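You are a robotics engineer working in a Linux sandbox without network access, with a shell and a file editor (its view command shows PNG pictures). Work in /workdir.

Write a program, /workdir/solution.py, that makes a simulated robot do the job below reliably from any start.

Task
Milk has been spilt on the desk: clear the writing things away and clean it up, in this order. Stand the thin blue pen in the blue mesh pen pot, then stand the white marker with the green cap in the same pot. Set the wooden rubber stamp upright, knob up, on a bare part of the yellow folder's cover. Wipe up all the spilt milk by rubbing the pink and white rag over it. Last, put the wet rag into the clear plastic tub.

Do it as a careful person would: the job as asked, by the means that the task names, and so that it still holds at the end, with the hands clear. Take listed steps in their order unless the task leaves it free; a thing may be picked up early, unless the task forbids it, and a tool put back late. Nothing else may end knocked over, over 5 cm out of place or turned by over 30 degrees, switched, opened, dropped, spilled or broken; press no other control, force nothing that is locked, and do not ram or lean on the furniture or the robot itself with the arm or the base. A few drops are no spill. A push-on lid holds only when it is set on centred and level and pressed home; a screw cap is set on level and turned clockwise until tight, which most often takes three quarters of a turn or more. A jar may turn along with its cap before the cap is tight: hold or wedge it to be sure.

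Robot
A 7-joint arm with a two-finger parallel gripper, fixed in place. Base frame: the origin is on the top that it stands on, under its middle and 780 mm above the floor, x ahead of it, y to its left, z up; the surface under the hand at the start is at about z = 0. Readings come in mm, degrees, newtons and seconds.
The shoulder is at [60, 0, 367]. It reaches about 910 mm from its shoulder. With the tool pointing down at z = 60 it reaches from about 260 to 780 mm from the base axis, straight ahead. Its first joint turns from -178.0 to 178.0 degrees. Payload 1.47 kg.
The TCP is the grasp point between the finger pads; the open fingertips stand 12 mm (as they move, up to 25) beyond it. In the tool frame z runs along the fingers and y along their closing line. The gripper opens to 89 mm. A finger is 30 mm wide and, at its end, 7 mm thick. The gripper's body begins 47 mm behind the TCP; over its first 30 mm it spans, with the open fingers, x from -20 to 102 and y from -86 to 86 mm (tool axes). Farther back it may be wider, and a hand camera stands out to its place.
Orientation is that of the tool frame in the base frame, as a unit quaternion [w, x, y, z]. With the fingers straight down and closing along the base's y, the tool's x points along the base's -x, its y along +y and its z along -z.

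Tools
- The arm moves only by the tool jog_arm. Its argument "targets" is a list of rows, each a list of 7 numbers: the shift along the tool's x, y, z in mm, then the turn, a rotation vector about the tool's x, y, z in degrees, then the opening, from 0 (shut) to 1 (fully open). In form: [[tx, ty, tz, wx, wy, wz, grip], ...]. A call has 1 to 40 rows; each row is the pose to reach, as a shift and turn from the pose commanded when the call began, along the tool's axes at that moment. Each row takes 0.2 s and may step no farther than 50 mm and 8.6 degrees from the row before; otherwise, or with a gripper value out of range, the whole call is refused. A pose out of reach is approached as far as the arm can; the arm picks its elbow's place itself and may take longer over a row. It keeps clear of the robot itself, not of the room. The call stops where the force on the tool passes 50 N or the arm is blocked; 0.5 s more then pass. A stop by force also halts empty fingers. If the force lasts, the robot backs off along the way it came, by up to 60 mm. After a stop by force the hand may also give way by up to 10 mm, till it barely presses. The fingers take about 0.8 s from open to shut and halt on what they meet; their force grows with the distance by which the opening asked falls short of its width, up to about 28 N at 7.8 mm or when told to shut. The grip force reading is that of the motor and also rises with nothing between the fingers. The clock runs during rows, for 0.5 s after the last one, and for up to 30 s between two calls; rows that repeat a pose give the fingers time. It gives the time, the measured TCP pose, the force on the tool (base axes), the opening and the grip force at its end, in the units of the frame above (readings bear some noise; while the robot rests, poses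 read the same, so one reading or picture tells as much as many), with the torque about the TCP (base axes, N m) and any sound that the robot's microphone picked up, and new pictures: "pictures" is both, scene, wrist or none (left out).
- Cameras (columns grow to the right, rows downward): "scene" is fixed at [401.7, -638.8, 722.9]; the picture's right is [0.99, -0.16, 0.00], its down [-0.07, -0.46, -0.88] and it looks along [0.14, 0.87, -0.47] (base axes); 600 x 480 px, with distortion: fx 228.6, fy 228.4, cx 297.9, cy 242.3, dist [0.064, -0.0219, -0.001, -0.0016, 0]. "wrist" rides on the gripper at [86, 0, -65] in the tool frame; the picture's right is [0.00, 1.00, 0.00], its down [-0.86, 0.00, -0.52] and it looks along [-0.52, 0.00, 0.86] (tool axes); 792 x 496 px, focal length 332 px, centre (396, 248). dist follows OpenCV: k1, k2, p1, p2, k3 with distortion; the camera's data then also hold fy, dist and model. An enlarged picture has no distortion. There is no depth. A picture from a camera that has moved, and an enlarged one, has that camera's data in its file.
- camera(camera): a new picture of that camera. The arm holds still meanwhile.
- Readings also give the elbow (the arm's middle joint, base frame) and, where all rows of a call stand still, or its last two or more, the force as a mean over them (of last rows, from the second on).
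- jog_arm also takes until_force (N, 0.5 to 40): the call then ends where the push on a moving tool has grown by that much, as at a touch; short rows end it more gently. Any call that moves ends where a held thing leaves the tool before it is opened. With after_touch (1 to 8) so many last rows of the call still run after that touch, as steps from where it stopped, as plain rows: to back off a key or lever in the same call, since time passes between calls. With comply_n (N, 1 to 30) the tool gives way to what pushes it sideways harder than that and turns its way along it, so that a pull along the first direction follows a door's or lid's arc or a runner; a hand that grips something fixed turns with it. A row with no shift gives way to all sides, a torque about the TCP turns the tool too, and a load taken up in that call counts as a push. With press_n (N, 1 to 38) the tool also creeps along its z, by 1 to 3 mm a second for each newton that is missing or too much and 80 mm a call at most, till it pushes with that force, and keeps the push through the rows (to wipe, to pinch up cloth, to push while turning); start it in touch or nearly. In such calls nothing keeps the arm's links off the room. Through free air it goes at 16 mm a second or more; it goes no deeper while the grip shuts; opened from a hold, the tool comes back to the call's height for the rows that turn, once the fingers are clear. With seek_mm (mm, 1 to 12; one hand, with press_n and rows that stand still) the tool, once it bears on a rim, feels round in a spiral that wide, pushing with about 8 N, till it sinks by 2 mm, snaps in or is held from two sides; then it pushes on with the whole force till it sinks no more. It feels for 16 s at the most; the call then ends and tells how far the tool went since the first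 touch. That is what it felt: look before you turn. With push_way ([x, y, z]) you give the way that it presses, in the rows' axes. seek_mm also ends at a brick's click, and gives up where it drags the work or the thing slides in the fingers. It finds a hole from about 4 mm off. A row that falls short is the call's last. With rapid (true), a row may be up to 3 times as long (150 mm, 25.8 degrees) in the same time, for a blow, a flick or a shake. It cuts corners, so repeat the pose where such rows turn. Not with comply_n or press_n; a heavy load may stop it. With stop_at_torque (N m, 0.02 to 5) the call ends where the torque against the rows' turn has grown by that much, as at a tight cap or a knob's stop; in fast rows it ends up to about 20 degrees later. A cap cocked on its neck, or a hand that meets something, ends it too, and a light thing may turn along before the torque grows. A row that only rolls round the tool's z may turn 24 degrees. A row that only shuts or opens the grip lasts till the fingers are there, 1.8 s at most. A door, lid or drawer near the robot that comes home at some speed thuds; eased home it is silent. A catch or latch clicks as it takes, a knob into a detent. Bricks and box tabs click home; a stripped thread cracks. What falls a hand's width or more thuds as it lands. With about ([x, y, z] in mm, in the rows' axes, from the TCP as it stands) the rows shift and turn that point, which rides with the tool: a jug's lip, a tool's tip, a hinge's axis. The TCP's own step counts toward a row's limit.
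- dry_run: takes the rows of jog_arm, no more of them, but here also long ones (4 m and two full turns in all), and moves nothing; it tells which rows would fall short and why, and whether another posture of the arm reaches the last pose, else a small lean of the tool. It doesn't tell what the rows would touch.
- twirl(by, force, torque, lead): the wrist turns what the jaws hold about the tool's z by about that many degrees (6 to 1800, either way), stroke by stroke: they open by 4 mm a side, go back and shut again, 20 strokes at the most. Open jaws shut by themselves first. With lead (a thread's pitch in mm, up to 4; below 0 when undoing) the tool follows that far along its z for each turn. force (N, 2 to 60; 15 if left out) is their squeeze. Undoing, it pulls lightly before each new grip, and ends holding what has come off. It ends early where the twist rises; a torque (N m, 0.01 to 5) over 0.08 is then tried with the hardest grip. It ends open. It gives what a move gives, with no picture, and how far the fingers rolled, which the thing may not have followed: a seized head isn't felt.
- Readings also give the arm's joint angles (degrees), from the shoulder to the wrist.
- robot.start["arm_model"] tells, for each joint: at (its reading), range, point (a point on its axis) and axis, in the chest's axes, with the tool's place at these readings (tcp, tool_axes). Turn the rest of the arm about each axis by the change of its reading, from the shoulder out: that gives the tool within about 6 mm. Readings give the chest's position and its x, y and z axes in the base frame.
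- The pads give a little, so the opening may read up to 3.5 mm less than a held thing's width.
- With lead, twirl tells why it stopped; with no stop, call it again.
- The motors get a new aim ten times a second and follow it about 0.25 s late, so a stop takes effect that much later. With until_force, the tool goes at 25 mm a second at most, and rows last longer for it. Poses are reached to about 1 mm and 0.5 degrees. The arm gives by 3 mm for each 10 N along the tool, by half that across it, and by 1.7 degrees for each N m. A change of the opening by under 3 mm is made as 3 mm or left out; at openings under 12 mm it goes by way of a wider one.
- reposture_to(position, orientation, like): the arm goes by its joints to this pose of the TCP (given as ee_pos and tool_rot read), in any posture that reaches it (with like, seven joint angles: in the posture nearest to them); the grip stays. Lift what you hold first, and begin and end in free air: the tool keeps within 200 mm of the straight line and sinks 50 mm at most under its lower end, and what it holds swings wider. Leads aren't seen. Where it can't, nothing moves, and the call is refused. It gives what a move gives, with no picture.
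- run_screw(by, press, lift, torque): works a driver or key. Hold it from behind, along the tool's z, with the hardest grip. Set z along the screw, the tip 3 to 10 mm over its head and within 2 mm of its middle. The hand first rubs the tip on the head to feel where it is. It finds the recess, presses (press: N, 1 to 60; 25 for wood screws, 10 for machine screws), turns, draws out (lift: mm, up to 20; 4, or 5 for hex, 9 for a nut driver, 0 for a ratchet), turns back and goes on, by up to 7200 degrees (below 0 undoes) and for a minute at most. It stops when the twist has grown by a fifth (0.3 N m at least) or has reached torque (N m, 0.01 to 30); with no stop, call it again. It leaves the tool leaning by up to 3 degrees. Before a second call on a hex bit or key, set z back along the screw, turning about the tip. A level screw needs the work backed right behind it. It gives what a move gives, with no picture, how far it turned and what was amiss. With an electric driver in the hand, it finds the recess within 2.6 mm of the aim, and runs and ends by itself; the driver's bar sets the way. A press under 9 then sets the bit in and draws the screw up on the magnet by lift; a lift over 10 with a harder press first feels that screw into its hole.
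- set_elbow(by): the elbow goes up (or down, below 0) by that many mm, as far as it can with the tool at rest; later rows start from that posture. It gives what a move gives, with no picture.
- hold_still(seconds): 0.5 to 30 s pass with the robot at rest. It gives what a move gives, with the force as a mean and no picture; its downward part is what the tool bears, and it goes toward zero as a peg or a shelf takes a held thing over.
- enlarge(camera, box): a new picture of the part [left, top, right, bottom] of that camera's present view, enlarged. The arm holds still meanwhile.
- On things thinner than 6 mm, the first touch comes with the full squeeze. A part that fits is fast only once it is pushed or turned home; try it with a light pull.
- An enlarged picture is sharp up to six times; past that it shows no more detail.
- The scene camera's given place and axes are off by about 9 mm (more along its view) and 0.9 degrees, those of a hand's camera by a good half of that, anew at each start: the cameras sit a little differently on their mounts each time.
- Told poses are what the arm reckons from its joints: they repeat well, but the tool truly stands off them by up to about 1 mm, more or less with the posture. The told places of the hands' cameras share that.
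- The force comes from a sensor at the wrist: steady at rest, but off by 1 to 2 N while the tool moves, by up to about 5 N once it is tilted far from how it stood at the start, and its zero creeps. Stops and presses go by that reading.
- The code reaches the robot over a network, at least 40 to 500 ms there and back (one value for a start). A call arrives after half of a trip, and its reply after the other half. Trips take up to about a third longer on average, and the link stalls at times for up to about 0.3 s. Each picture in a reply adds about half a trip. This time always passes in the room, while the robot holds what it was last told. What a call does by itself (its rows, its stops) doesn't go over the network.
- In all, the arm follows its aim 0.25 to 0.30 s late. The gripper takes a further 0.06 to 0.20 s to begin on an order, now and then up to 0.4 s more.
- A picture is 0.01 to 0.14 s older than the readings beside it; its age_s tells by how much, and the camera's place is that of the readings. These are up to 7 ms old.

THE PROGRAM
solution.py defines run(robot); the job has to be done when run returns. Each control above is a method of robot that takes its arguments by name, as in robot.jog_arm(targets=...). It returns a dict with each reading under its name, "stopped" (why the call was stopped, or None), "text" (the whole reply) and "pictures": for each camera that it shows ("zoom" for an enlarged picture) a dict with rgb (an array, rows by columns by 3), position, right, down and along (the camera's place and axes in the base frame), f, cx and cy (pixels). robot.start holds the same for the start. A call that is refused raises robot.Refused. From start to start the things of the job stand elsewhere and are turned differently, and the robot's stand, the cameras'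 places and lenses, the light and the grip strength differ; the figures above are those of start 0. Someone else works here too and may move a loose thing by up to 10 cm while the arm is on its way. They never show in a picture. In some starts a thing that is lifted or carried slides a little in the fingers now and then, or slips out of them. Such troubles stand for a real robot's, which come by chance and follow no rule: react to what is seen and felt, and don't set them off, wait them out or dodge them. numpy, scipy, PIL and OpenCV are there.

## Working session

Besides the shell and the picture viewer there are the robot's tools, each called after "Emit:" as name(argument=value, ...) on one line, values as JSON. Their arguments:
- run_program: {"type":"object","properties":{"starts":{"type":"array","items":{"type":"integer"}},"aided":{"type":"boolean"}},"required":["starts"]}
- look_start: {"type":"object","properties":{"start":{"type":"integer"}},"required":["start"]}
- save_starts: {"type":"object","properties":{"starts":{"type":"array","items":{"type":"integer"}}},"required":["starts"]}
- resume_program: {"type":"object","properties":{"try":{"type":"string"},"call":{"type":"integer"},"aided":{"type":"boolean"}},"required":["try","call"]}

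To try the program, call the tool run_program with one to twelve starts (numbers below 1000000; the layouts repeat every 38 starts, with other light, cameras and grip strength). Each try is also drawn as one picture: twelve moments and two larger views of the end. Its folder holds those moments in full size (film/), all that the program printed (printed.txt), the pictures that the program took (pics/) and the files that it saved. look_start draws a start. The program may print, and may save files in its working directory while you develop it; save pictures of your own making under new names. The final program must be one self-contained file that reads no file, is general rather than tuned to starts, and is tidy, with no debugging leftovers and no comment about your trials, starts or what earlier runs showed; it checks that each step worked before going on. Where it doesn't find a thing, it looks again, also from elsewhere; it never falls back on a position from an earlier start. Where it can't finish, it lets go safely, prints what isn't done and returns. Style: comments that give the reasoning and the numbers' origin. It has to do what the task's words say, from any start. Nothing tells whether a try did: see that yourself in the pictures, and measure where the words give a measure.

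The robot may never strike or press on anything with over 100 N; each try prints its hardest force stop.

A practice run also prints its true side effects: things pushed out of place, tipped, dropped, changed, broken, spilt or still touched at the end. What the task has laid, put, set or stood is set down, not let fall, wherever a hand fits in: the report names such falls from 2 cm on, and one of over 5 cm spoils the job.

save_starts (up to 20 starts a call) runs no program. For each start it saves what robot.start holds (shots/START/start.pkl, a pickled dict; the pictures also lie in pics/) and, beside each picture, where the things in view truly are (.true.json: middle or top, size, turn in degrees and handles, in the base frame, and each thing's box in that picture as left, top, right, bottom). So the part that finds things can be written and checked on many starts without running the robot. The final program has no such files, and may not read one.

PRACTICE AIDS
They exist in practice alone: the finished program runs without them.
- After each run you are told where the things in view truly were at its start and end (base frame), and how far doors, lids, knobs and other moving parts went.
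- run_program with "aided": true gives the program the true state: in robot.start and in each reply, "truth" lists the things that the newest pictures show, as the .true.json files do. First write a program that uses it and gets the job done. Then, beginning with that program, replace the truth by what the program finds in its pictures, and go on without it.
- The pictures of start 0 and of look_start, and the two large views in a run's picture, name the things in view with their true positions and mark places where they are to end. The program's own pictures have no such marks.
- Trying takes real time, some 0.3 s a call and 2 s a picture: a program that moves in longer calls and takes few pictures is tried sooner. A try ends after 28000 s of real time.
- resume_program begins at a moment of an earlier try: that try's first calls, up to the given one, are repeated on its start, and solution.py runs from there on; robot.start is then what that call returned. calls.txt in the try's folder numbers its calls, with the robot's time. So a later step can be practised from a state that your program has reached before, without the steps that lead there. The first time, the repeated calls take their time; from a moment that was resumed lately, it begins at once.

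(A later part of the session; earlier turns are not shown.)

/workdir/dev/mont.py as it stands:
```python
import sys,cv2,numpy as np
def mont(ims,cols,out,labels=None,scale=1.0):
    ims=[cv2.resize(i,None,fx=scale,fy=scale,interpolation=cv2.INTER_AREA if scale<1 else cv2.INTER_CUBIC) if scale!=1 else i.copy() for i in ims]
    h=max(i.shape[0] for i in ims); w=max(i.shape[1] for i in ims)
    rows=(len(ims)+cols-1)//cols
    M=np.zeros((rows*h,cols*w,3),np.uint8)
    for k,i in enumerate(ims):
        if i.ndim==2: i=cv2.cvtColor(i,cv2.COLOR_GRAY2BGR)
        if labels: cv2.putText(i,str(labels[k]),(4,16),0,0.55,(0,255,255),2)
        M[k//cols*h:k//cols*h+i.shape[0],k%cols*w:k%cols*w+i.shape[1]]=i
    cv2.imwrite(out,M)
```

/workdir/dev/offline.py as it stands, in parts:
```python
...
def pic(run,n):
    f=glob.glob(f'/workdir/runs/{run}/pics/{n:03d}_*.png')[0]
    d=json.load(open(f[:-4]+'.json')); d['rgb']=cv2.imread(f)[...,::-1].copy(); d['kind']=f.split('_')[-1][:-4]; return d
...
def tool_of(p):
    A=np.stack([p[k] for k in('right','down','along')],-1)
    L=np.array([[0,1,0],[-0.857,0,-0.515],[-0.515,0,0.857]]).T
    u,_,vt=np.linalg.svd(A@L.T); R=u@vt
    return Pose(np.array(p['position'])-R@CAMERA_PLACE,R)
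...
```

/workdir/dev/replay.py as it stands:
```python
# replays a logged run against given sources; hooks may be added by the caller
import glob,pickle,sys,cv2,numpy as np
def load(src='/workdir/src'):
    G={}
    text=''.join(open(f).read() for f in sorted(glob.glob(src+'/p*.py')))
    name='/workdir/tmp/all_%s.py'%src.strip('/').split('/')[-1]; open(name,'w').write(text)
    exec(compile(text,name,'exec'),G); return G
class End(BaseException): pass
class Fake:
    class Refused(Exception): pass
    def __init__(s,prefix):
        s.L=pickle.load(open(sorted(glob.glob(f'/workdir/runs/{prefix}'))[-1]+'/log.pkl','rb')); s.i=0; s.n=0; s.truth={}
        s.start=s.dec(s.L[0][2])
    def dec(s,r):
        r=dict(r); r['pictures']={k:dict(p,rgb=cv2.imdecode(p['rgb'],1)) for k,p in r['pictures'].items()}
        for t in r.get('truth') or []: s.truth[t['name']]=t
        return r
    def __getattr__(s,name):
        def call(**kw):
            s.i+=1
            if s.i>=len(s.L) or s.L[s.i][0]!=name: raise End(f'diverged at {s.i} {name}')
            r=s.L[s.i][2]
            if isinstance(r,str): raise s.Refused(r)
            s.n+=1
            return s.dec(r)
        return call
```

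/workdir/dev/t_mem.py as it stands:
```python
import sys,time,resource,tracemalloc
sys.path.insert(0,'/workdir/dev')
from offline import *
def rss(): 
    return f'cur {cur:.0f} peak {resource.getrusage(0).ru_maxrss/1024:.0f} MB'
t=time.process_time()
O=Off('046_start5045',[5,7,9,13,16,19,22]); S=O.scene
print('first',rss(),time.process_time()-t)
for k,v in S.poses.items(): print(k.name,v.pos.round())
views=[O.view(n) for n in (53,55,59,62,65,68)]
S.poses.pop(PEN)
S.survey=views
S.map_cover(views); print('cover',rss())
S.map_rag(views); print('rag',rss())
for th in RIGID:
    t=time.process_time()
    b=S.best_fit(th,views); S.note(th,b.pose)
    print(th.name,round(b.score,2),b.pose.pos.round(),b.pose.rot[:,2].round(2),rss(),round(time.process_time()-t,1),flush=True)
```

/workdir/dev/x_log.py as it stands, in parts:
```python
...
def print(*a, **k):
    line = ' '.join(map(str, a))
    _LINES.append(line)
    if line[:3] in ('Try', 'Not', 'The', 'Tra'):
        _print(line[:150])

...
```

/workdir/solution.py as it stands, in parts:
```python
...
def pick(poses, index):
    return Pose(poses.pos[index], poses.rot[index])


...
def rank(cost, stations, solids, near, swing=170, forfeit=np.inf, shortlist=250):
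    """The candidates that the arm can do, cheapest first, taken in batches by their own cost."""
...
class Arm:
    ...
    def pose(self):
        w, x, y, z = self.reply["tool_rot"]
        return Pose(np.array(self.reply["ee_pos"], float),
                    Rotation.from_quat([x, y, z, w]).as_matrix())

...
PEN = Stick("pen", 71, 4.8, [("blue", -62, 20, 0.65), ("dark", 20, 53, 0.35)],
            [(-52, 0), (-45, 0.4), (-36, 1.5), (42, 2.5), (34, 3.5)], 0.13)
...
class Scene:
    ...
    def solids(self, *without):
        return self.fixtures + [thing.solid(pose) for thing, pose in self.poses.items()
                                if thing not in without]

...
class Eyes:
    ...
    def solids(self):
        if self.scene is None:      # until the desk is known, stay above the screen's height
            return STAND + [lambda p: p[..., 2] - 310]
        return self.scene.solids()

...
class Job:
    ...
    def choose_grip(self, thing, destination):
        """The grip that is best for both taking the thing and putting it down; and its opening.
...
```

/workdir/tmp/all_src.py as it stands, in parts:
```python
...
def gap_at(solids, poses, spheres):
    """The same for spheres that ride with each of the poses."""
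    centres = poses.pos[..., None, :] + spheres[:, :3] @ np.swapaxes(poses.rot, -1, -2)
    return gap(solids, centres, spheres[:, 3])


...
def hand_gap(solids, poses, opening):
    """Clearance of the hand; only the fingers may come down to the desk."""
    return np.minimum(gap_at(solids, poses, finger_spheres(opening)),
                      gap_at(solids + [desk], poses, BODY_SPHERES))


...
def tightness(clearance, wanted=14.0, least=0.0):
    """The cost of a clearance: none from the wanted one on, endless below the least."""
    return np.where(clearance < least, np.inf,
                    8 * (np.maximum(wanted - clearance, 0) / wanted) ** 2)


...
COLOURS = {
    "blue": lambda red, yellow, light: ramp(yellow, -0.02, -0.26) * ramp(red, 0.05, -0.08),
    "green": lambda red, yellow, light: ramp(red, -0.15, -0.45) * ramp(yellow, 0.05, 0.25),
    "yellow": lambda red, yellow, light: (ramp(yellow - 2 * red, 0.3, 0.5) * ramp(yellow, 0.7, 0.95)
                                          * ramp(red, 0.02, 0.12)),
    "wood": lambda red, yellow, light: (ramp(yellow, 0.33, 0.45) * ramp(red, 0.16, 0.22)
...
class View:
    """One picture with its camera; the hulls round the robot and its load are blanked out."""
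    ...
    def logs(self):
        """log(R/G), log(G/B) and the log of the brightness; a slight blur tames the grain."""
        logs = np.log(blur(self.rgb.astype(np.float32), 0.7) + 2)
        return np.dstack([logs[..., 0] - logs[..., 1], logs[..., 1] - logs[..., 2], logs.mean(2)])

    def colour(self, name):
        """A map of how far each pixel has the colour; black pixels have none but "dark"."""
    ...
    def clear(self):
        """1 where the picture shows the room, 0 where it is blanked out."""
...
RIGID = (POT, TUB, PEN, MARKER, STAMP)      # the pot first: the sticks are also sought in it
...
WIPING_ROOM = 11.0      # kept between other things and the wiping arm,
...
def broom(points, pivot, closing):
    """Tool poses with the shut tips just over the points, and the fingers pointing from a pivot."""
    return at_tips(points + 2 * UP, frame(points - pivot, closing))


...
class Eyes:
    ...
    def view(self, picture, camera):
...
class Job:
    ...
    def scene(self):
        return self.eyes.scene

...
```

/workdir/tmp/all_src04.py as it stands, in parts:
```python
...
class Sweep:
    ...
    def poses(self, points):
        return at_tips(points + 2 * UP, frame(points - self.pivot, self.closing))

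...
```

```bash
cd /workdir && cat src/p1* | sed -n 1,420p; cat dev/build.sh
```

```text
"""Clears the writing things off a desk, wipes up spilt milk and puts the rag away.

Everything is found with the wrist camera, which is first calibrated on the pattern
of the desk cloth. Each grip and each put-down is picked from many candidate poses by
reach and by clearance, and each step is checked by eye or by touch before the next.
Units: mm, degrees and newtons, in the robot's base frame; the desk top is z = 0.
"""
import copy
import functools
import itertools
import math
from collections import namedtuple

import cv2
import numpy as np
from scipy import ndimage, optimize
from scipy.spatial.transform import Rotation


class Trouble(Exception):
    """An attempt went wrong in a way that a fresh look may mend."""


# ----------------------------------------------------------------------------------
# Vectors and solids. Functions take single values or arrays of them alike.
# ----------------------------------------------------------------------------------

UP = np.array([0.0, 0.0, 1.0])
Pose = namedtuple("Pose", "pos rot")


def length(v):
    return np.linalg.norm(v, axis=-1)


def unit(v):
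    v = np.asarray(v, float)
    return v / np.maximum(length(v), 1e-9)[..., None]


def dot(a, b):
    return (a * b).sum(-1, keepdims=True)


def level(v):
    """The horizontal part of a vector."""
    return np.asarray(v, float) * [1, 1, 0]


def at_height(point, z):
    return np.array([point[0], point[1], z], float)


def heading(degrees):
    a = np.radians(degrees)
    return np.stack([np.cos(a), np.sin(a), np.zeros_like(a)], -1)


def bearing(v):
    return np.degrees(np.arctan2(v[..., 1], v[..., 0]))


def turn(axis, degrees):
    """Matrices that turn about the axis by the angle."""
    vectors = unit(axis) * np.radians(degrees)[..., None]
    matrices = Rotation.from_rotvec(vectors.reshape(-1, 3)).as_matrix()
    return matrices.reshape(vectors.shape[:-1] + (3, 3))


def angle_about(a, b, axis):
    return np.degrees(np.arctan2(dot(np.cross(a, b), axis), dot(a, b)))[..., 0]


def angle_between(a, b):
    return np.degrees(np.arccos(np.clip(dot(unit(a), unit(b))[..., 0], -1, 1)))


def frame(z, y):
    """Axes (as columns) with this z and with y as near to the given one as can be."""
    z = unit(z)
    y = unit(y - dot(y, z) * z)
    return np.stack([np.cross(y, z), y, np.broadcast_to(z, y.shape)], -1)


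def apply(rot, v):
    return np.einsum("...ij,...j->...i", rot, v)


def combinations(*choices):
    """One flat array for each list of choices, together running through all mixes."""
    return [g.ravel() for g in np.meshgrid(*map(np.atleast_1d, choices), indexing="ij")]


def pick(poses, index):
    return Pose(poses.pos[index], poses.rot[index])


def joined(arrays):
    return Pose(*map(np.concatenate, zip(*arrays)))


def shifted(pose, by):
    return Pose(pose.pos + by, pose.rot)


def compose(a, b):
    return Pose(a.pos + apply(a.rot, b.pos), a.rot @ b.rot)


def invert(pose):
    back = np.swapaxes(pose.rot, -1, -2)
    return Pose(-apply(back, pose.pos), back)


def between(a, b, shares):
    """Poses on the straight way from a to b, turning about one axis."""
    spin = Rotation.from_matrix(a.rot.T @ b.rot).as_rotvec()
    return Pose(a.pos + np.outer(shares, b.pos - a.pos),
                a.rot @ Rotation.from_rotvec(np.outer(shares, spin)).as_matrix())


def outside(excess):
    """Signed distance to a solid, from the distances beyond its pairs of faces."""
    return length(np.maximum(excess, 0)) + np.minimum(excess.max(-1), 0)


def block(centre, axes, half):
    return lambda p: outside(np.abs((p - centre) @ axes) - half)


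def drum(centre, radius, top):
    return lambda p: outside(np.stack([length(p[..., :2] - centre[:2]) - radius,
                                       p[..., 2] - top], -1))


def wall(outline, top):
    """A thin upright wall along the line where the function `outline` is zero."""
    return lambda p: outside(np.stack([np.abs(outline(p)) - 2, p[..., 2] - top], -1))


def rod(a, b, radius):
    def distance(p):
        share = np.clip(dot(p - a, b - a) / dot(b - a, b - a), 0, 1)
        return length(p - a - share * (b - a)) - radius
    return distance


# ----------------------------------------------------------------------------------
# The arm. Lengths are those of robot.start["arm_model"] turned back to its rest posture.
# ----------------------------------------------------------------------------------

SHOULDER = np.array([60.0, 0.0, 367.0])
UPPER_ARM = np.array([52.5, 0.0, 293.0])     # shoulder to elbow
FOREARM = np.array([77.5, 0.0, -342.5])      # elbow to wrist
WRIST_ASIDE, WRIST_BACK = 76.0, 247.0        # the wrist, seen from the TCP
JOINT_LOW = np.array([-175, -116, -175, -3, -175, -95, -175.0])
JOINT_HIGH = np.array([175, 118, 175, 181, 175, 178, 175.0])
FULL_OPENING = 88.8


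def forward(joints):
    """Tool poses and spheres round the arm's links, for rows of joint angles."""
    q = np.moveaxis(np.asarray(joints, float), -1, 0)
    sideways = np.array([0.0, 1.0, 0.0])
    upper = turn(UP, q[0]) @ turn(sideways, q[1]) @ turn(UP, q[2])
    fore = upper @ turn(sideways, q[3] - 180)
    hand = fore @ turn(-UP, q[4]) @ turn(sideways, q[5])
    elbow = SHOULDER + upper @ UPPER_ARM
    wrist = elbow + fore @ FOREARM
    tool = Pose(wrist + hand @ np.array([WRIST_ASIDE, 0, -WRIST_BACK]),
                hand @ turn(-UP, q[6]) * [1, -1, -1])
    # The wrist's motor stands out along the sixth axis; both sides are kept clear.
    motor, back = 55 * hand[..., 1], fore[..., 2]
    links = [wrist + motor, wrist - motor, wrist + 80 * back + motor, wrist + 80 * back - motor,
             wrist + 170 * back, wrist + 260 * back, elbow]
    return tool, np.stack(links, -2)


LINK_RADII = np.array([48, 48, 48, 48, 55, 65, 90.0])


def inverse(poses, side, swivel):
    """Joint angles for tool poses, with a flag for those that are truly reached.

    side is the sign of the sixth joint; swivel swings the elbow away from straight up.
    The wrist's place and the forearm's direction depend on each other, so both are iterated.
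    """
    upper, fore = length(UPPER_ARM), length(FOREARM)
    upper_bend = math.atan2(UPPER_ARM[0], UPPER_ARM[2])
    fore_bend = math.atan2(FOREARM[0], -FOREARM[2])
    fingers = poses.rot[..., 2]
    behind = poses.pos - WRIST_BACK * fingers - SHOULDER
    swivel, side = np.radians(swivel)[..., None], np.asarray(side)[..., None]
    aside = side * unit(behind - dot(behind, fingers) * fingers)
    for _ in range(16):
        span = behind - WRIST_ASIDE * aside
        reach = length(span)[..., None]
        out = span / reach
        up = unit(UP - out[..., 2:] * out)
        up = up * np.cos(swivel) + np.cross(out, up) * np.sin(swivel)
        at_wrist = fore_bend + np.arccos(np.clip(
            (fore ** 2 + reach ** 2 - upper ** 2) / (2 * fore * reach), -1, 1))
        fifth = np.cos(at_wrist) * out - np.sin(at_wrist) * up
        change = side * unit(fifth - dot(fifth, fingers) * fingers) - aside
        aside = unit(aside + 0.7 * change)
    at_shoulder = upper_bend + np.arccos(np.clip(
        (upper ** 2 + reach ** 2 - fore ** 2) / (2 * upper * reach), -1, 1))
    third = np.cos(at_shoulder) * out + np.sin(at_shoulder) * up
    fourth, sixth = np.cross(up, out), np.cross(aside, fingers)
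    second = unit(np.cross(UP, third))
    second = second * np.sign(dot(second, fourth))
    joints = np.stack([bearing(second) - 90, angle_about(UP, third, second),
                       angle_about(second, fourth, third),
                       np.degrees(at_shoulder + at_wrist)[..., 0],
                       angle_about(fourth, sixth, fifth), angle_about(fifth, fingers, sixth),
                       angle_about(aside, poses.rot[..., 0], fingers)], -1)
    joints[..., 0] = (joints[..., 0] + 180) % 360 - 180
    # The stretched arm spans 649 mm; 3 mm are kept so that the elbow never locks.
    reached = (length(change) < 0.02) & (reach[..., 0] < upper + fore - 3)
    reached &= ((joints > JOINT_LOW + 4) & (joints < JOINT_HIGH - 4)).all(-1)
    return joints, reached


def tracked(joints, poses):
    """The postures in which the robot goes on from these joint angles through the poses.

    It makes each step by turning its joints as little as it can. The poses' first axis
    counts the steps; along a second one lie several ways that are followed side by side.
    """
    nudges, postures = np.vstack([np.zeros(7), 0.01 * np.eye(7)]), []
    for pos, rot in zip(*poses):
        for _ in range(2):
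            tools = forward(joints[..., None, :] + nudges)[0]
            turning = np.degrees(np.cross(tools.rot, rot[..., None, :, :], axis=-2).sum(-1) / 2)
            # A degree counts as 5 mm.
            miss = np.concatenate([pos[..., None, :] - tools.pos, 5 * turning], -1)
            slopes = (miss[..., :1, :] - miss[..., 1:, :]) / 0.01
            damped = slopes.mT @ slopes + 0.05 * np.eye(6)
            step = slopes @ np.linalg.solve(damped, miss[..., 0, :, None])
            joints = joints + np.clip(step[..., 0], -15, 15)
        postures.append(joints)
    return np.array(postures)


def strain(joints):
    """How awkward a posture is: a joint near its end, a straight wrist or elbow, leaning back."""
    room = np.minimum(joints - JOINT_LOW, JOINT_HIGH - joints)
    return ((np.maximum(25 - room, 0) / 15) ** 2).sum(-1) \
        + (np.maximum(25 - np.abs(joints[..., 5]), 0) / 12) ** 2 \
        + (np.maximum(50 - joints[..., 3], 0) / 12) ** 2 \
        + (np.maximum(-40 - joints[..., 1], 0) / 10) ** 2 \
        + (joints[..., 4] / 130) ** 4 + (joints[..., 0] / 110) ** 4


# ----------------------------------------------------------------------------------
# The hand, in tool axes. The stated sizes are filled out from pictures of it.
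# ----------------------------------------------------------------------------------

FINGER_WIDTH, FINGER_THICKNESS = 30.0, 7.0
CAMERA_PLACE = np.array([86.0, 0.0, -65.0])
# Things are looked at 8 degrees above the picture's middle, where no finger hides them.
CAMERA_AIM = unit([-math.sin(math.radians(23)), 0.0, math.cos(math.radians(23))])


def fingertip(opening):
    """How far the tips stand beyond the TCP: they ride on 55 mm links (12 open, 25 shut)."""
    return math.sqrt(55 ** 2 - (opening / 2 - 9) ** 2) - 29.9


def tip_corners(opening):
    x, y = FINGER_WIDTH / 2, opening / 2 + FINGER_THICKNESS
    return np.stack(combinations([-x, x], [-y, y], fingertip(opening)), -1)


def tip_drop(rot, opening):
    """How far the lowest corner of a fingertip lies below the TCP."""
    return -(rot[..., 2, :] @ tip_corners(opening).T).min(-1)


def finger_spheres(opening):
    """Rows of x, y, z and radius that cover both fingers and their links."""
    y, z = opening / 2, fingertip(opening)
    link = math.asin((y - 9) / 55) + math.radians(21)
    one = [(x, y + 3.5, z - back, 4) for x in (-11, 0, 11) for back in (4, 13)]
    one += [(x, y + 8, z - back, 8) for x in (-8, 8) for back in (27, 37, 47)]
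    one += [(0, y + 18, z - 50, 9), (0, y + 26, z - 61, 10),
            (0, 35 + 48 * math.sin(link), -91 + 48 * math.cos(link), 10)]
    one = np.array(one, float)
    return np.vstack([one, one * [1, -1, 1, 1]])


BODY_SPHERES = np.array(
    [(x, y, -56, 9) for x in (-11, 11) for y in (-40, -14, 14, 40)]
    + [(0, y, -80, 25) for y in (-26, 0, 26)] + [(0, y, -113, 37) for y in (-15, 15)]
    + [(-39, y, z, 14) for y in (-7, 7) for z in (-80, -102)]    # box on the back
    + [(0, -45, -140, 11)]                                   # cable socket
    + [(0, 0, z, 46) for z in (-155, -195, -235, -265)]      # flange and last link
    + [(94, 0, -78, 23), (65, 0, -100, 10)], float)          # camera and its stalk


def finger_outlines(tool, opening):
    """For each finger, the corners of a hull round it, in the base frame."""
    y, z = opening / 2, fingertip(opening)
    corners = np.array([(x, y + out, z - back) for x in (-16.5, 16.5) for out, back in
                        ((-1.5, -1.5), (9, -1.5), (-1.5, 60), (19, 40))]
                       + [(0, y + 36, z - 60), (0, y - 5, z - 75)])
    return [tool.pos + corners * [1, side, 1] @ tool.rot.T for side in (1, -1)]


def carried(pose, spheres):
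    """Spheres that are given in the axes of a pose, in the base frame."""
    return np.column_stack([pose.pos + spheres[:, :3] @ pose.rot.T, spheres[:, 3]])


def outline_round(spheres):
    """The corners of a hull round the spheres."""
    spheres, ways = np.array(spheres)[:, None], unit(np.stack(combinations(*[[-1, 0, 1]] * 3), -1))
    return (spheres[..., :3] + spheres[..., 3:] * ways).reshape(-1, 3)


def arm_outlines(tool, joints):
    """Hulls round the hand's body, its camera, and each link down to the stand."""
    body = carried(tool, BODY_SPHERES)
    links = np.column_stack([forward([joints])[1][0], LINK_RADII])
    shoulder, foot = [*SHOULDER, 85], [*at_height(SHOULDER, 100), 64]
    return [outline_round(part) for part in (body[:-2], body[-2:], [body[-3], *links[:2]], links,
                                             [links[-1], shoulder], [shoulder, foot])]


def gap(solids, centres, radii):
    """The least distance from each set of spheres to the solids."""
    return np.min([(solid(centres) - radii).min(-1) for solid in solids], 0)


def gap_at(solids, poses, spheres):
    """The same for spheres that ride with each of the poses."""
    centres = poses.pos[..., None, :] + spheres[:, :3] @ np.swapaxes(poses.rot, -1, -2)
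    return gap(solids, centres, spheres[:, 3])


def desk(p):
    return p[..., 2]


def hand_gap(solids, poses, opening):
    """Clearance of the hand; only the fingers may come down to the desk."""
    return np.minimum(gap_at(solids, poses, finger_spheres(opening)),
                      gap_at(solids + [desk], poses, BODY_SPHERES))


def link_gap(solids, postures, poses, elbow=27):
    """Clearance of the links in postures that are meant for the poses; -1 where they fall short.

    The fourth joint has to read more than `elbow`; at 23 degrees the arm is fully stretched.
    """
    tools, links = forward(postures)
    reached = (length(tools.pos - poses.pos) < 2) & (postures[..., 3] > elbow) \
        & ((postures > JOINT_LOW) & (postures < JOINT_HIGH)).all(-1)
    return np.where(reached, gap(solids + [desk], links, LINK_RADII), -1)


def tightness(clearance, wanted=14.0, least=0.0):
    """The cost of a clearance: none from the wanted one on, endless below the least."""
    return np.where(clearance < least, np.inf,
                    8 * (np.maximum(wanted - clearance, 0) / wanted) ** 2)


def best_postures(stations, solids, near, swing, forfeit):
    """For each candidate, the easiest posture that passes through all its stations.

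    stations is a list of pose arrays of one length. Returns the cost and the joint angles
    at the first station; a joint that must turn by `swing` from the angles `near` costs 1.
    A later station may be left out at the cost `forfeit`.
    """
    side, swivel = (c[:, None] for c in combinations([1, -1], [0.0, -25, 25, -50, 50]))
    cost, first = (swivel / 40) ** 2, None
    for poses in stations:
        joints, reached = inverse(poses, side, swivel)
        links = forward(joints[reached])[1] if reached.any() else np.zeros((0, 7, 3))
        extra = np.full(reached.shape, np.inf)
        extra[reached] = strain(joints[reached]) \
            + tightness(gap(solids + [desk], links, LINK_RADII), 30)
        if first is None:
            first = joints
        else:      # the wrist must not have to pass a joint's end between two stations
            extra[np.abs(joints - first)[..., 4:].max(-1) > 110] = np.inf
            extra = np.minimum(extra, forfeit)
        cost = cost + extra / len(stations)
    cost = cost + (np.abs(first - near).max(-1) / swing) ** 2
    best, each = cost.argmin(0), np.arange(cost.shape[1])
    return cost[best, each], first[best, each]


Option = namedtuple("Option", "cost index joints")


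def rank(cost, stations, solids, near, swing=170, forfeit=np.inf, shortlist=250):
    """The candidates that the arm can do, cheapest first, taken in batches by their own cost."""
    order = np.argsort(cost, kind="stable")
    order = order[np.isfinite(cost[order])]
    options = []
    for begin in range(0, len(order), shortlist):
        batch = order[begin:begin + shortlist]
        if options and cost[batch[0]] > options[0].cost - 0.5:
            break
        extras, postures = best_postures([pick(poses, batch) for poses in stations],
                                         solids, near, swing, forfeit)
        options += [Option(cost[index] + extra, index, joints)
                    for index, extra, joints in zip(batch, extras, postures) if extra < np.inf]
        options.sort(key=lambda option: option.cost)
    return options
#!/bin/bash
# build solution.py from the parts, plus optional dev add-ons
cd /workdir && cat src/p*.py "$@" > solution.py && python3 -m py_compile solution.py && wc -l solution.py
```

```bash
cd /workdir && cat >> dev/t_mem.py <<'EOF'
import types
class A: pass
job=Job.__new__(Job); job.eyes=A(); job.eyes.scene=S; job.arm=A()
p=pic('046_start5045',68); tool=tool_of(p)
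o=rank(np.zeros(1),[pick(tool,None)],S.solids(),np.array([0,0,0,90,0,90,0.]))
job.arm.joints=o[0].joints; print(job.arm.joints)
t=time.process_time()
try:
    plan,op=job.choose_grip(PEN,into_pot); print(plan.cost,op,plan.pose.pos)
except Trouble as e: print(e)
print(rss(),time.process_time()-t)
EOF
time python dev/t_mem.py; for r in runs/046_*; do echo $r $(stat -c '%y' $r/solution.py $r/printed.txt $r/pics $r/film| cut -c12-19); done
```

```text
first cur 271 peak 299 MB 6.564046796
folder [604. 374.  25.]
pot [604. -65.   0.]
tub [264.  13.   0.]
pen [715. -95.   5.]
marker [704.  45.   9.]
stamp [397.  77.   0.]
cover cur 358 peak 358 MB
rag cur 367 peak 367 MB
pot 0.74 [604. -65.   0.] [0. 0. 1.] cur 367 peak 367 MB 0.2
tub 0.6 [264.  14.   0.] [0. 0. 1.] cur 374 peak 374 MB 0.3
pen 0.82 [ 810. -103.    5.] [1. 0. 0.] cur 384 peak 384 MB 0.2
marker 0.88 [704.  45.   9.] [ 0.17 -0.99  0.  ] cur 399 peak 399 MB 0.4
stamp 0.7 [396.  77.   0.] [0. 0. 1.] cur 436 peak 436 MB 2.3
[ 2.10894668e+01 -2.48361023e+01 -2.88639472e-15  1.38653912e+02
 -7.87975875e+00  7.39123908e+01  1.86732089e+01]
0.6483418771348612 31.6 [ 759.97380418 -102.79109954   28.56569291]
cur 434 peak 528 MB 4.855133984000002
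runs/046_start5042 09:30:50 09:46:08 09:46:01 09:46:27
runs/046_start5043 09:30:51 09:47:28 09:47:23 09:47:43
runs/046_start5044 09:30:51 09:46:50 09:46:44 09:47:05
runs/046_start5045 09:31:19 09:33:08 09:33:28 09:33:39
runs/046_start5046 09:31:07 09:47:30 09:47:24 09:47:44
runs/046_start5047 09:31:19 09:47:12 09:47:07 09:47:26
runs/046_start5048 09:31:06 09:47:41 09:47:36 09:47:55
runs/046_start5049 09:30:51 09:46:08 09:46:01 09:46:28
runs/046_start5050 09:31:07 09:45:59 09:45:54 09:46:17
runs/046_start5051 09:31:05 09:46:50 09:46:45 09:47:05
real	0m16.036s
user	0m16.056s
sys	0m0.630s
```

```bash
cd /workdir && grep -n "\.maps\|\.clear\b" src/p*.py | grep -v "view.clear\|\.clear," ; ls runs/*/log.pkl | tail -8; python - <<'EOF'
import sys,time
sys.path.insert(0,'/workdir/dev')
from offline import *
p=pic('046_start5045',57); print(p['rgb'].shape)
for n in (57,53):
    v=View(pic('046_start5045',n))
    t=time.process_time(); v.logs; print('logs',time.process_time()-t)
    for c in COLOURS:
        t=time.process_time(); m=v.colour(c); print(c,round(time.process_time()-t,4),m.dtype,end='; ')
    print(v.logs.dtype)
EOF
```

```text
src/p3_view.py:118:        view.load, view.maps = (), {}
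src/p3_view.py:125:        self.mount, self.cast, self.maps = mount, cast, {}
src/p3_view.py:150:        if name not in self.maps:
src/p3_view.py:156:            self.maps[name] = (share * self.clear).astype(np.float32)
src/p3_view.py:157:        return self.maps[name]
src/p3_view.py:192:        self.maps["raised wood"] = self.colour("wood") * raised
src/p3_view.py:197:        if "clear" not in self.maps:
src/p3_view.py:198:            self.maps["clear"] = mask = np.ones(self.rgb.shape[:2], np.float32)
src/p3_view.py:202:        return self.maps["clear"]
src/p5_scene.py:135:            if thing is STAMP and "raised wood" not in view.maps:
runs/044_start481/log.pkl
runs/044_start485/log.pkl
runs/044_start5040/log.pkl
runs/045_start418/log.pkl
runs/045_start422/log.pkl
runs/045_start426/log.pkl
runs/045_start430/log.pkl
runs/045_start439/log.pkl
(479, 600, 3)
logs 0.011532839000000017
blue 0.0119 float32; green 0.0112 float32; yellow 0.0124 float32; wood 0.0127 float32; lilac 0.0126 float32; pink 0.0121 float32; white 0.0124 float32; ivory 0.0139 float32; milky 0.0123 float32; dark 0.005 float32; smooth 0.0128 float32; cloth 0.0112 float32; float32
logs 0.009981407999999914
blue 0.0146 float32; green 0.0158 float32; yellow 0.0163 float32; wood 0.018 float32; lilac 0.0164 float32; pink 0.0157 float32; white 0.0163 float32; ivory 0.0187 float32; milky 0.0171 float32; dark 0.0072 float32; smooth 0.0182 float32; cloth 0.016 float32; float32
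```

```bash
cd /workdir && python - <<'EOF'
import sys
sys.path.insert(0,'/workdir/dev'); from ed import sub
sub('p3','''        """A map of how far each pixel has the colour; black pixels have none but "dark"."""
        if name not in self.maps:
            red, yellow, light''','''        """A map of how far each pixel has the colour; black pixels have none but "dark".

        All twelve would take 19 MB for each view. No thing has over two, so two are kept.
        """
        if name not in self.maps:
            for old in [each for each in self.maps if each in COLOURS][:-1]:
                del self.maps[old]
            red, yellow, light''')
sub('p1','''    """The same for spheres that ride with each of the poses."""
    centres''','''    """The same for spheres that ride with each of the poses; in parts, to spare memory."""
    if poses.pos.ndim == 2 and len(poses.pos) > 1000:
        return np.concatenate([gap_at(solids, pick(poses, slice(begin, begin + 1000)), spheres)
                               for begin in range(0, len(poses.pos), 1000)])
    centres''')
EOF
grep -n "gap_at(" src/p*.py; python dev/t_mem.py
```

```text
src/p1_geometry.py:335:def gap_at(solids, poses, spheres):
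src/p1_geometry.py:338:        return np.concatenate([gap_at(solids, pick(poses, slice(begin, begin + 1000)), spheres)
src/p1_geometry.py:350:    return np.minimum(gap_at(solids, poses, finger_spheres(opening)),
src/p1_geometry.py:351:                      gap_at(solids + [desk], poses, BODY_SPHERES))
src/p2_arm.py:147:        clearance = gap_at(solids, poses, np.vstack([finger_spheres(self.width), BODY_SPHERES]))
src/p2_arm.py:150:            clearance = np.minimum(clearance, gap_at(solids, riding, self.load))
src/p6_plan.py:41:    return gap_at(solids, poses, swept) >= 0
src/p6_plan.py:115:    clearance = np.min([gap_at(solids, shifted(goals, share * rise * UP), thing.spheres)
src/p7_eyes.py:69:                                 gap_at(sight, shifted(tool, -drop), BODY_SPHERES)), 35, -15)
first cur 187 peak 217 MB 6.539921941999999
folder [604. 374.  25.]
pot [604. -65.   0.]
tub [264.  13.   0.]
pen [715. -95.   5.]
marker [704.  45.   9.]
stamp [397.  77.   0.]
cover cur 275 peak 275 MB
rag cur 275 peak 275 MB
pot 0.74 [604. -65.   0.] [0. 0. 1.] cur 275 peak 275 MB 0.2
tub 0.6 [264.  14.   0.] [0. 0. 1.] cur 275 peak 275 MB 0.3
pen 0.82 [ 810. -103.    5.] [1. 0. 0.] cur 275 peak 275 MB 0.3
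marker 0.88 [704.  45.   9.] [ 0.17 -0.99  0.  ] cur 275 peak 275 MB 0.4
stamp 0.7 [396.  77.   0.] [0. 0. 1.] cur 290 peak 290 MB 2.4
[ 2.10894668e+01 -2.48361023e+01 -2.88639472e-15  1.38653912e+02
 -7.87975875e+00  7.39123908e+01  1.86732089e+01]
0.6483418771348612 31.6 [ 759.97380418 -102.79109954   28.56569291]
cur 290 peak 290 MB 4.765294016
```

Emit:
run_program(starts=[5045])

```text
start 5045: the program ran to its end; ended at 584 s after 322 calls; force stops 0; side effects: none; picture: runs/047_start5045/film.png
truly, at the start (base frame, mm): pen middle [715.0, -95.0, 5.0], turned 0.0 degrees; pen pot middle [605.0, -65.0, 49.0], turned 0.0 degrees; marker pen middle [706.0, 46.0, 9.0], turned 100.0 degrees; rubber stamp middle [397.0, 77.0, 39.0], turned 169.0 degrees; yellow folder middle [603.0, 370.0, 25.0], turned 6.0 degrees; pink rag middle [867.0, 219.0, 8.0], its own corners [[801.0, 137.0, 1.0], [923.0, 185.0, 1.0], [942.0, 296.0, 5.0], [790.0, 297.0, 1.0]], 46% lying open; clear tub middle [268.0, 13.0, 30.0], turned -93.0 degrees; computer case middle [325.0, 544.0, 145.0], turned -5.0 degrees; far lead connector middle [401.0, 349.0, 9.0], turned -92.0 degrees; near video lead plug middle [369.0, 337.0, 8.0], turned -98.0 degrees; middle paper sheet middle [535.0, 340.0, 26.0], its own corners [[452.0, 222.0, 14.0], [646.0, 248.0, 17.0], [617.0, 458.0, 37.0], [423.0, 431.0, 35.0]], 100% lying open; top paper sheet middle [535.0, 339.0, 26.0], its own corners [[449.0, 224.0, 14.0], [644.0, 244.0, 16.0], [622.0, 454.0, 37.0], [427.0, 433.0, 35.0]], 100% lying open; bottom paper sheet middle [537.0, 338.0, 25.0], its own corners [[446.0, 226.0, 14.0], [642.0, 239.0, 15.0], [628.0, 450.0, 36.0], [432.0, 436.0, 35.0]], 100% lying open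; far lead plug middle [375.0, 429.0, 20.0], turned 150.0 degrees; far power lead middle [354.0, 420.0, 6.0]; video lead middle [496.0, 307.0, 4.0]
truly, at the end (base frame, mm): pen middle [606.0, -90.0, 73.0], turned -90.0 degrees; pen pot middle [605.0, -65.0, 49.0], turned 0.0 degrees; marker pen middle [585.0, -74.0, 72.0], turned 108.0 degrees; rubber stamp middle [712.0, 311.0, 61.0], turned 142.0 degrees; yellow folder middle [603.0, 370.0, 25.0], turned 6.0 degrees; pink rag middle [247.0, 15.0, 23.0], its own corners [[222.0, -32.0, 5.0], [232.0, -8.0, 5.0], [249.0, 25.0, 5.0], [230.0, 42.0, 17.0]], 14% lying open; clear tub middle [268.0, 13.0, 30.0], turned -93.0 degrees; near power lead middle [296.0, 236.0, 6.0]; near lead plug middle [317.0, 259.0, 20.0], turned 125.0 degrees; crumpled plastic bag middle [312.0, 246.0, 4.0], its own corners [[209.0, 159.0, 7.0], [398.0, 169.0, 0.0], [416.0, 330.0, 1.0], [216.0, 328.0, 0.0]], 80% lying open; near lead connector middle [282.0, 304.0, 9.0], turned -84.0 degrees; small bubble wrap scrap middle [255.0, 315.0, 18.0], its own corners [[240.0, 261.0, 10.0], [308.0, 296.0, 29.0], [269.0, 368.0, 7.0], [202.0, 331.0, 3.0]], 95% lying open; near video lead plug middle [369.0, 337.0, 8.0], turned -98.0 degrees; video lead middle [496.0, 307.0, 4.0]; far lead connector middle [401.0, 349.0, 9.0], turned -92.0 degrees; top paper sheet middle [535.0, 339.0, 26.0], its own corners [[449.0, 224.0, 14.0], [644.0, 244.0, 16.0], [622.0, 454.0, 37.0], [427.0, 433.0, 36.0]], 100% lying open
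truly, parts that move: computer power button slides from 0 (shut) to 2 (open) mm: -0 at the start, -0 to -0 on the way, -0 at the end; lower blue folder cover turns from 0 (shut) to 178 (open) degrees: -0 at the start, -0 to -0 on the way, -0 at the end; upper blue folder cover turns from 0 (shut) to 178 (open) degrees: -0 at the start, -0 to -0 on the way, -0 at the end; yellow folder cover turns from 0 (shut) to 178 (open) degrees: -0 at the start, -0 to -0 on the way, -0 at the end; left key slides from 0 (shut) to 3 (open) mm: -0 at the start, -0 to -0 on the way, -0 at the end; down key slides from 0 (shut) to 3 (open) mm: -0 at the start, -0 to -0 on the way, -0 at the end; right monitor screen turns from 0 (shut) to 16 (open) degrees: -0 at the start, -0 to -0 on the way, -0 at the end; right ctrl key slides from 0 (shut) to 3 (open) mm: 0 at the start, 0 to 0 on the way, 0 at the end
Trying again: the pen can't be brought over its place
Trying again: the arm was stopped: stopped in row 4: the held thing left the tool; the commanded pose is now the measured one
The job is done.
end cur 300 shared 59 peak 399
```

```bash
cd /workdir && cat runs/047_start5045/mem.txt; python dev/endcheck.py '046_*'
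```

```text
begin cur 98 shared 50 peak 101
calibrate cur 200 shared 57 peak 206
survey cur 237 shared 59 peak 237
choose_grip cur 223 shared 59 peak 240
take cur 241 shared 59 peak 265
calibrate cur 265 shared 59 peak 265
survey cur 332 shared 59 peak 332
put cur 336 shared 59 peak 336
choose_grip cur 336 shared 59 peak 359
take cur 320 shared 59 peak 359
put cur 338 shared 59 peak 359
choose_grip cur 337 shared 59 peak 362
calibrate cur 341 shared 59 peak 362
survey cur 334 shared 59 peak 362
choose_grip cur 334 shared 59 peak 362
take cur 313 shared 59 peak 362
put cur 333 shared 59 peak 362
look_for_milk cur 337 shared 59 peak 362
pinch_rag cur 313 shared 59 peak 362
rub cur 343 shared 59 peak 399
look_for_milk cur 337 shared 59 peak 399
stow_rag cur 313 shared 59 peak 399
calibrate cur 338 shared 59 peak 399
survey cur 338 shared 59 peak 399
stow_rag cur 338 shared 59 peak 399
end cur 300 shared 59 peak 399
```

View /workdir/tmp/b.png

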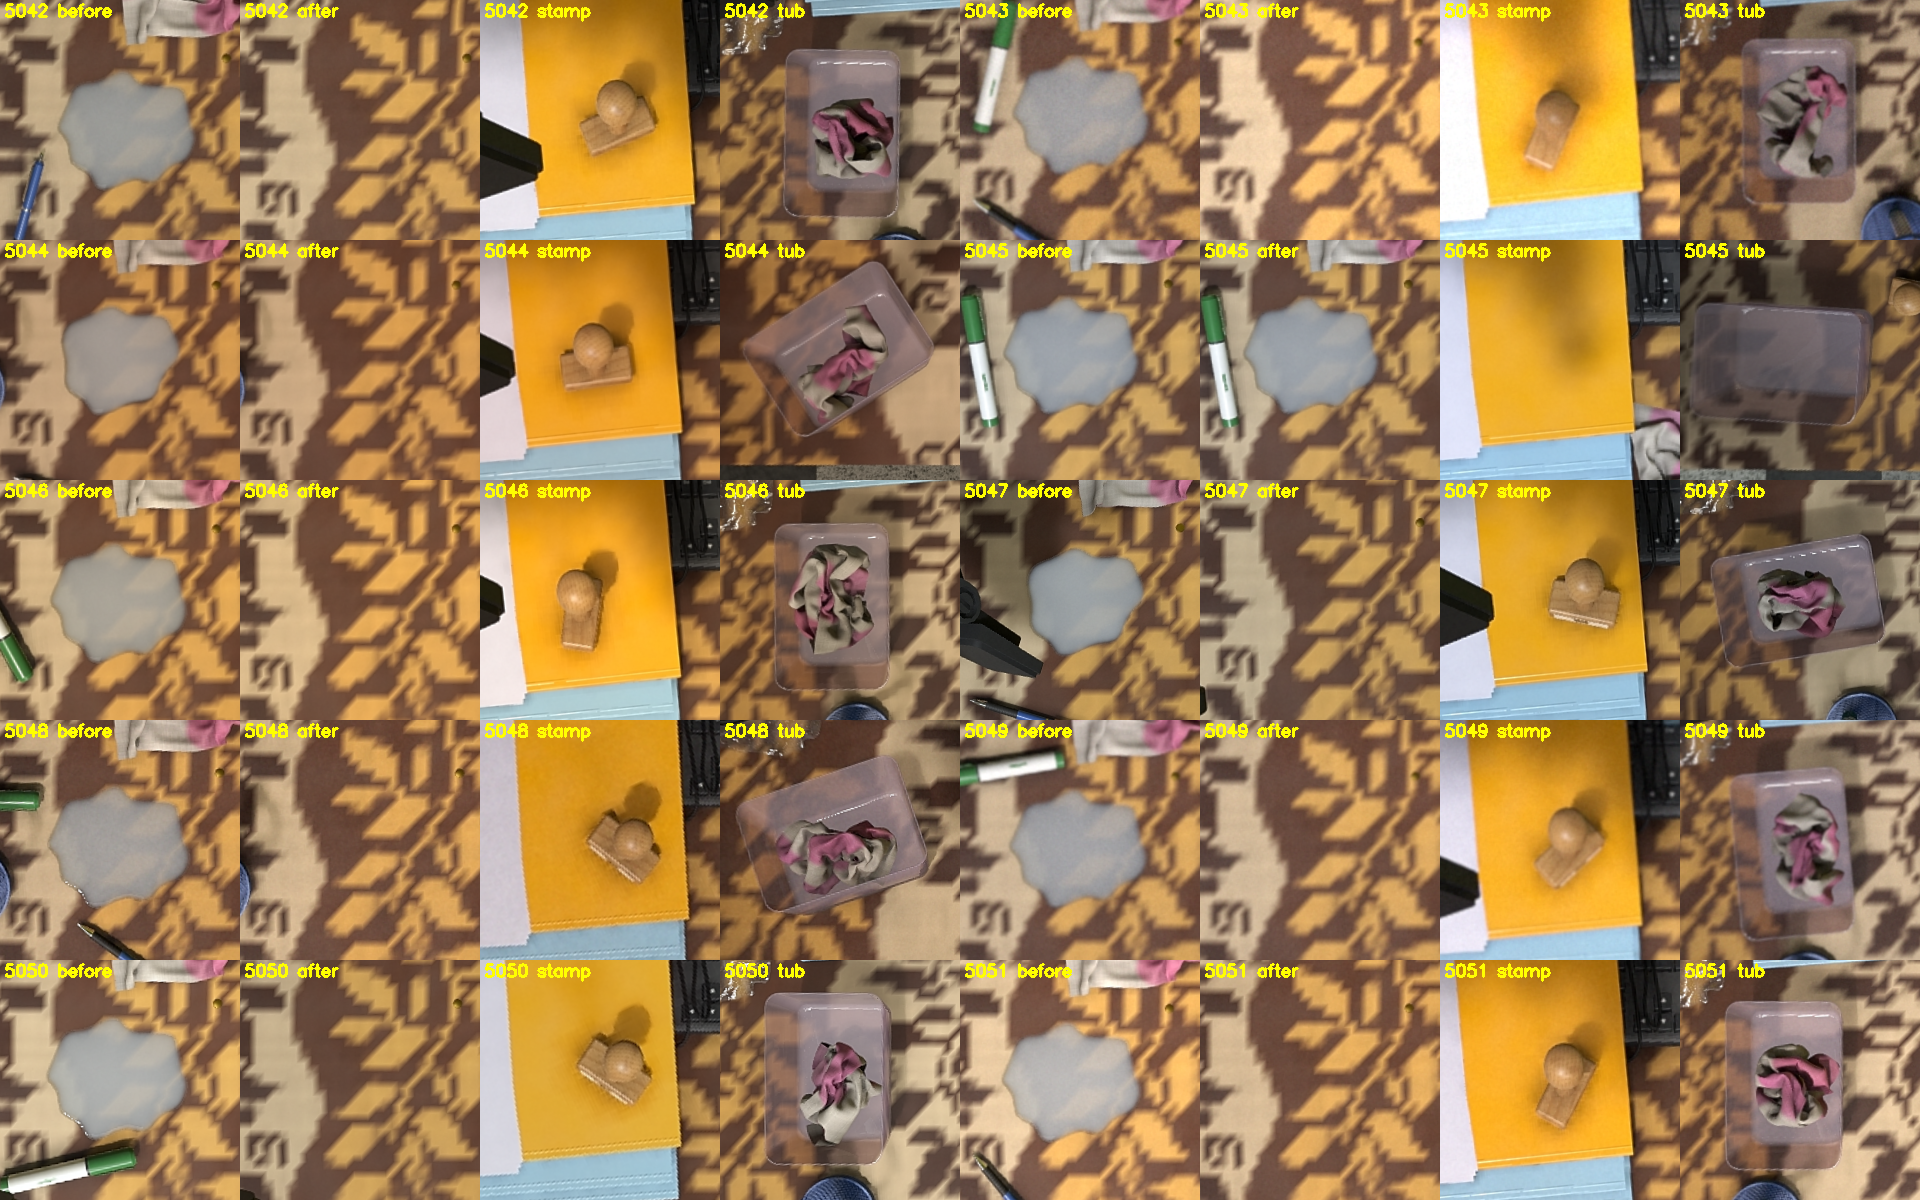

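```bash
cd /workdir && python - <<'EOF'
import sys
sys.path.insert(0,'/workdir/dev'); from ed import sub
sub('p7','''        scene.earlier = {thing: fixed for thing in RIGID if thing is not held}
''','''        scene.earlier = {thing: fixed for thing in RIGID if thing is not held}
        for view in views:      # the views are kept for long, so they are kept small
            view.maps.clear()
''')
sub('p6','''    stations = broom(np.vstack([hub, samples])[:, None], pivots, closings)
    crowding = tightness(hand_gap(scene.solids(), stations, 0.0), 2 * WIPING_ROOM, WIPING_ROOM)
    cost = crowding[0] + np.minimum(crowding, 40).mean(0) + (tilt / 35) ** 2
    options = rank(cost, list(map(Pose, *stations)), scene.solids(), near,
                   forfeit=40, shortlist=100)[:40]
''','''    stations = [broom(point, pivots, closings) for point in (hub, *samples)]
    crowding = [tightness(hand_gap(scene.solids(), poses, 0.0), 2 * WIPING_ROOM, WIPING_ROOM)
                for poses in stations]
    cost = crowding[0] + np.minimum(crowding, 40).mean(0) + (tilt / 35) ** 2
    options = rank(cost, stations, scene.solids(), near, forfeit=40, shortlist=100)[:40]
''')
EOF
sed -n 20,110p runs/047_start5045/calls.txt | tr '\n' ';'; ls runs/047_start5045/pics/*.png | sed 's/.*\///' | sed -n 12,50p | tr '\n' ' '; cat dev/show.py
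```

```text
20 46.3 s jog_arm;21 49.3 s reposture_to;22 49.6 s dry_run;23 49.9 s camera;24 50.4 s enlarge;25 56.4 s jog_arm;26 56.7 s camera;27 57.2 s enlarge;28 59.2 s hold_still;29 62.3 s jog_arm;30 64.6 s jog_arm;31 65.9 s hold_still;32 67.6 s jog_arm;33 67.9 s dry_run;34 69.6 s jog_arm;35 69.9 s camera;36 70.4 s enlarge;37 78.7 s dry_run;38 82.2 s jog_arm;39 85.3 s reposture_to;40 85.7 s camera;41 87.5 s reposture_to;42 87.8 s camera;43 88.3 s enlarge;44 92.7 s reposture_to;45 93.0 s camera;46 97.6 s reposture_to;47 97.9 s camera;48 98.4 s enlarge;49 100.7 s reposture_to;50 101.0 s camera;51 103.3 s reposture_to;52 103.6 s camera;53 104.1 s enlarge;54 109.5 s dry_run;55 115.4 s jog_arm;56 115.7 s camera;57 116.2 s enlarge;58 119.7 s jog_arm;59 125.0 s jog_arm;60 126.8 s hold_still;61 128.5 s jog_arm;62 130.2 s jog_arm;63 131.8 s jog_arm;64 133.5 s jog_arm;65 135.2 s jog_arm;66 136.9 s jog_arm;67 138.5 s jog_arm;68 140.2 s jog_arm;69 141.9 s jog_arm;70 143.5 s jog_arm;71 145.2 s jog_arm;72 146.9 s jog_arm;73 148.5 s jog_arm;74 150.2 s jog_arm;75 151.9 s jog_arm;76 153.5 s jog_arm;77 155.2 s jog_arm;78 156.8 s jog_arm;79 158.5 s jog_arm;80 160.2 s jog_arm;81 161.8 s jog_arm;82 163.7 s hold_still;83 164.1 s enlarge;84 166.1 s jog_arm;85 168.2 s jog_arm;86 169.9 s jog_arm;87 173.7 s reposture_to;88 174.0 s camera;89 175.8 s reposture_to;90 176.1 s camera;91 178.6 s reposture_to;92 179.0 s camera;93 190.0 s jog_arm;94 193.0 s reposture_to;95 193.3 s dry_run;96 193.6 s camera;97 194.1 s enlarge;98 199.7 s jog_arm;99 200.0 s camera;100 200.5 s enlarge;101 202.6 s hold_still;102 205.7 s jog_arm;103 207.9 s jog_arm;104 209.3 s hold_still;105 210.3 s jog_arm;106 211.8 s jog_arm;107 212.1 s dry_run;108 213.8 s jog_arm;109 214.1 s camera;110 214.6 s enlarge;022_wrist.png 023_zoom.png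 028_wrist.png 029_zoom.png 032_wrist.png 033_zoom.png 043_wrist.png 044_zoom.png 050_wrist.png 052_wrist.png 053_zoom.png 056_wrist.png 058_wrist.png 060_zoom.png 062_wrist.png 065_wrist.png 066_zoom.png 071_wrist.png 072_zoom.png 103_zoom.png 109_wrist.png 112_wrist.png 114_wrist.png 119_wrist.png 120_zoom.png 122_wrist.png 123_zoom.png 134_wrist.png 135_zoom.png 138_wrist.png 139_zoom.png 169_zoom.png 174_wrist.png 177_wrist.png 179_wrist.png 183_wrist.png 184_zoom.png 186_wrist.png 187_zoom.png import sys,glob; sys.path.insert(0,'/workdir/dev')
from mont import *
run=sorted(glob.glob(f'/workdir/runs/{sys.argv[1]}*'))[-1]; cols=int(sys.argv[2]); sc=float(sys.argv[3])
f=sorted(glob.glob(run+'/pics/*.png'))
if len(sys.argv)>4:
    a=sys.argv[4:]
    if a[0] in('zoom','wrist','scene'):
        f=[x for x in f if a[0] in x]
        if len(a)>1: f=f[int(a[1]):int(a[2]) if len(a)>2 else None]
    else: f=[x for n in a for x in f if x.split('/')[-1].startswith('%03d'%int(n))]
else: f=f[2:]
mont([cv2.resize(cv2.imread(x),None,fx=sc,fy=sc,interpolation=cv2.INTER_AREA) for x in f],cols,'/workdir/tmp/a.png',[x.split('/')[-1][:-4] for x in f])
print(len(f))
```

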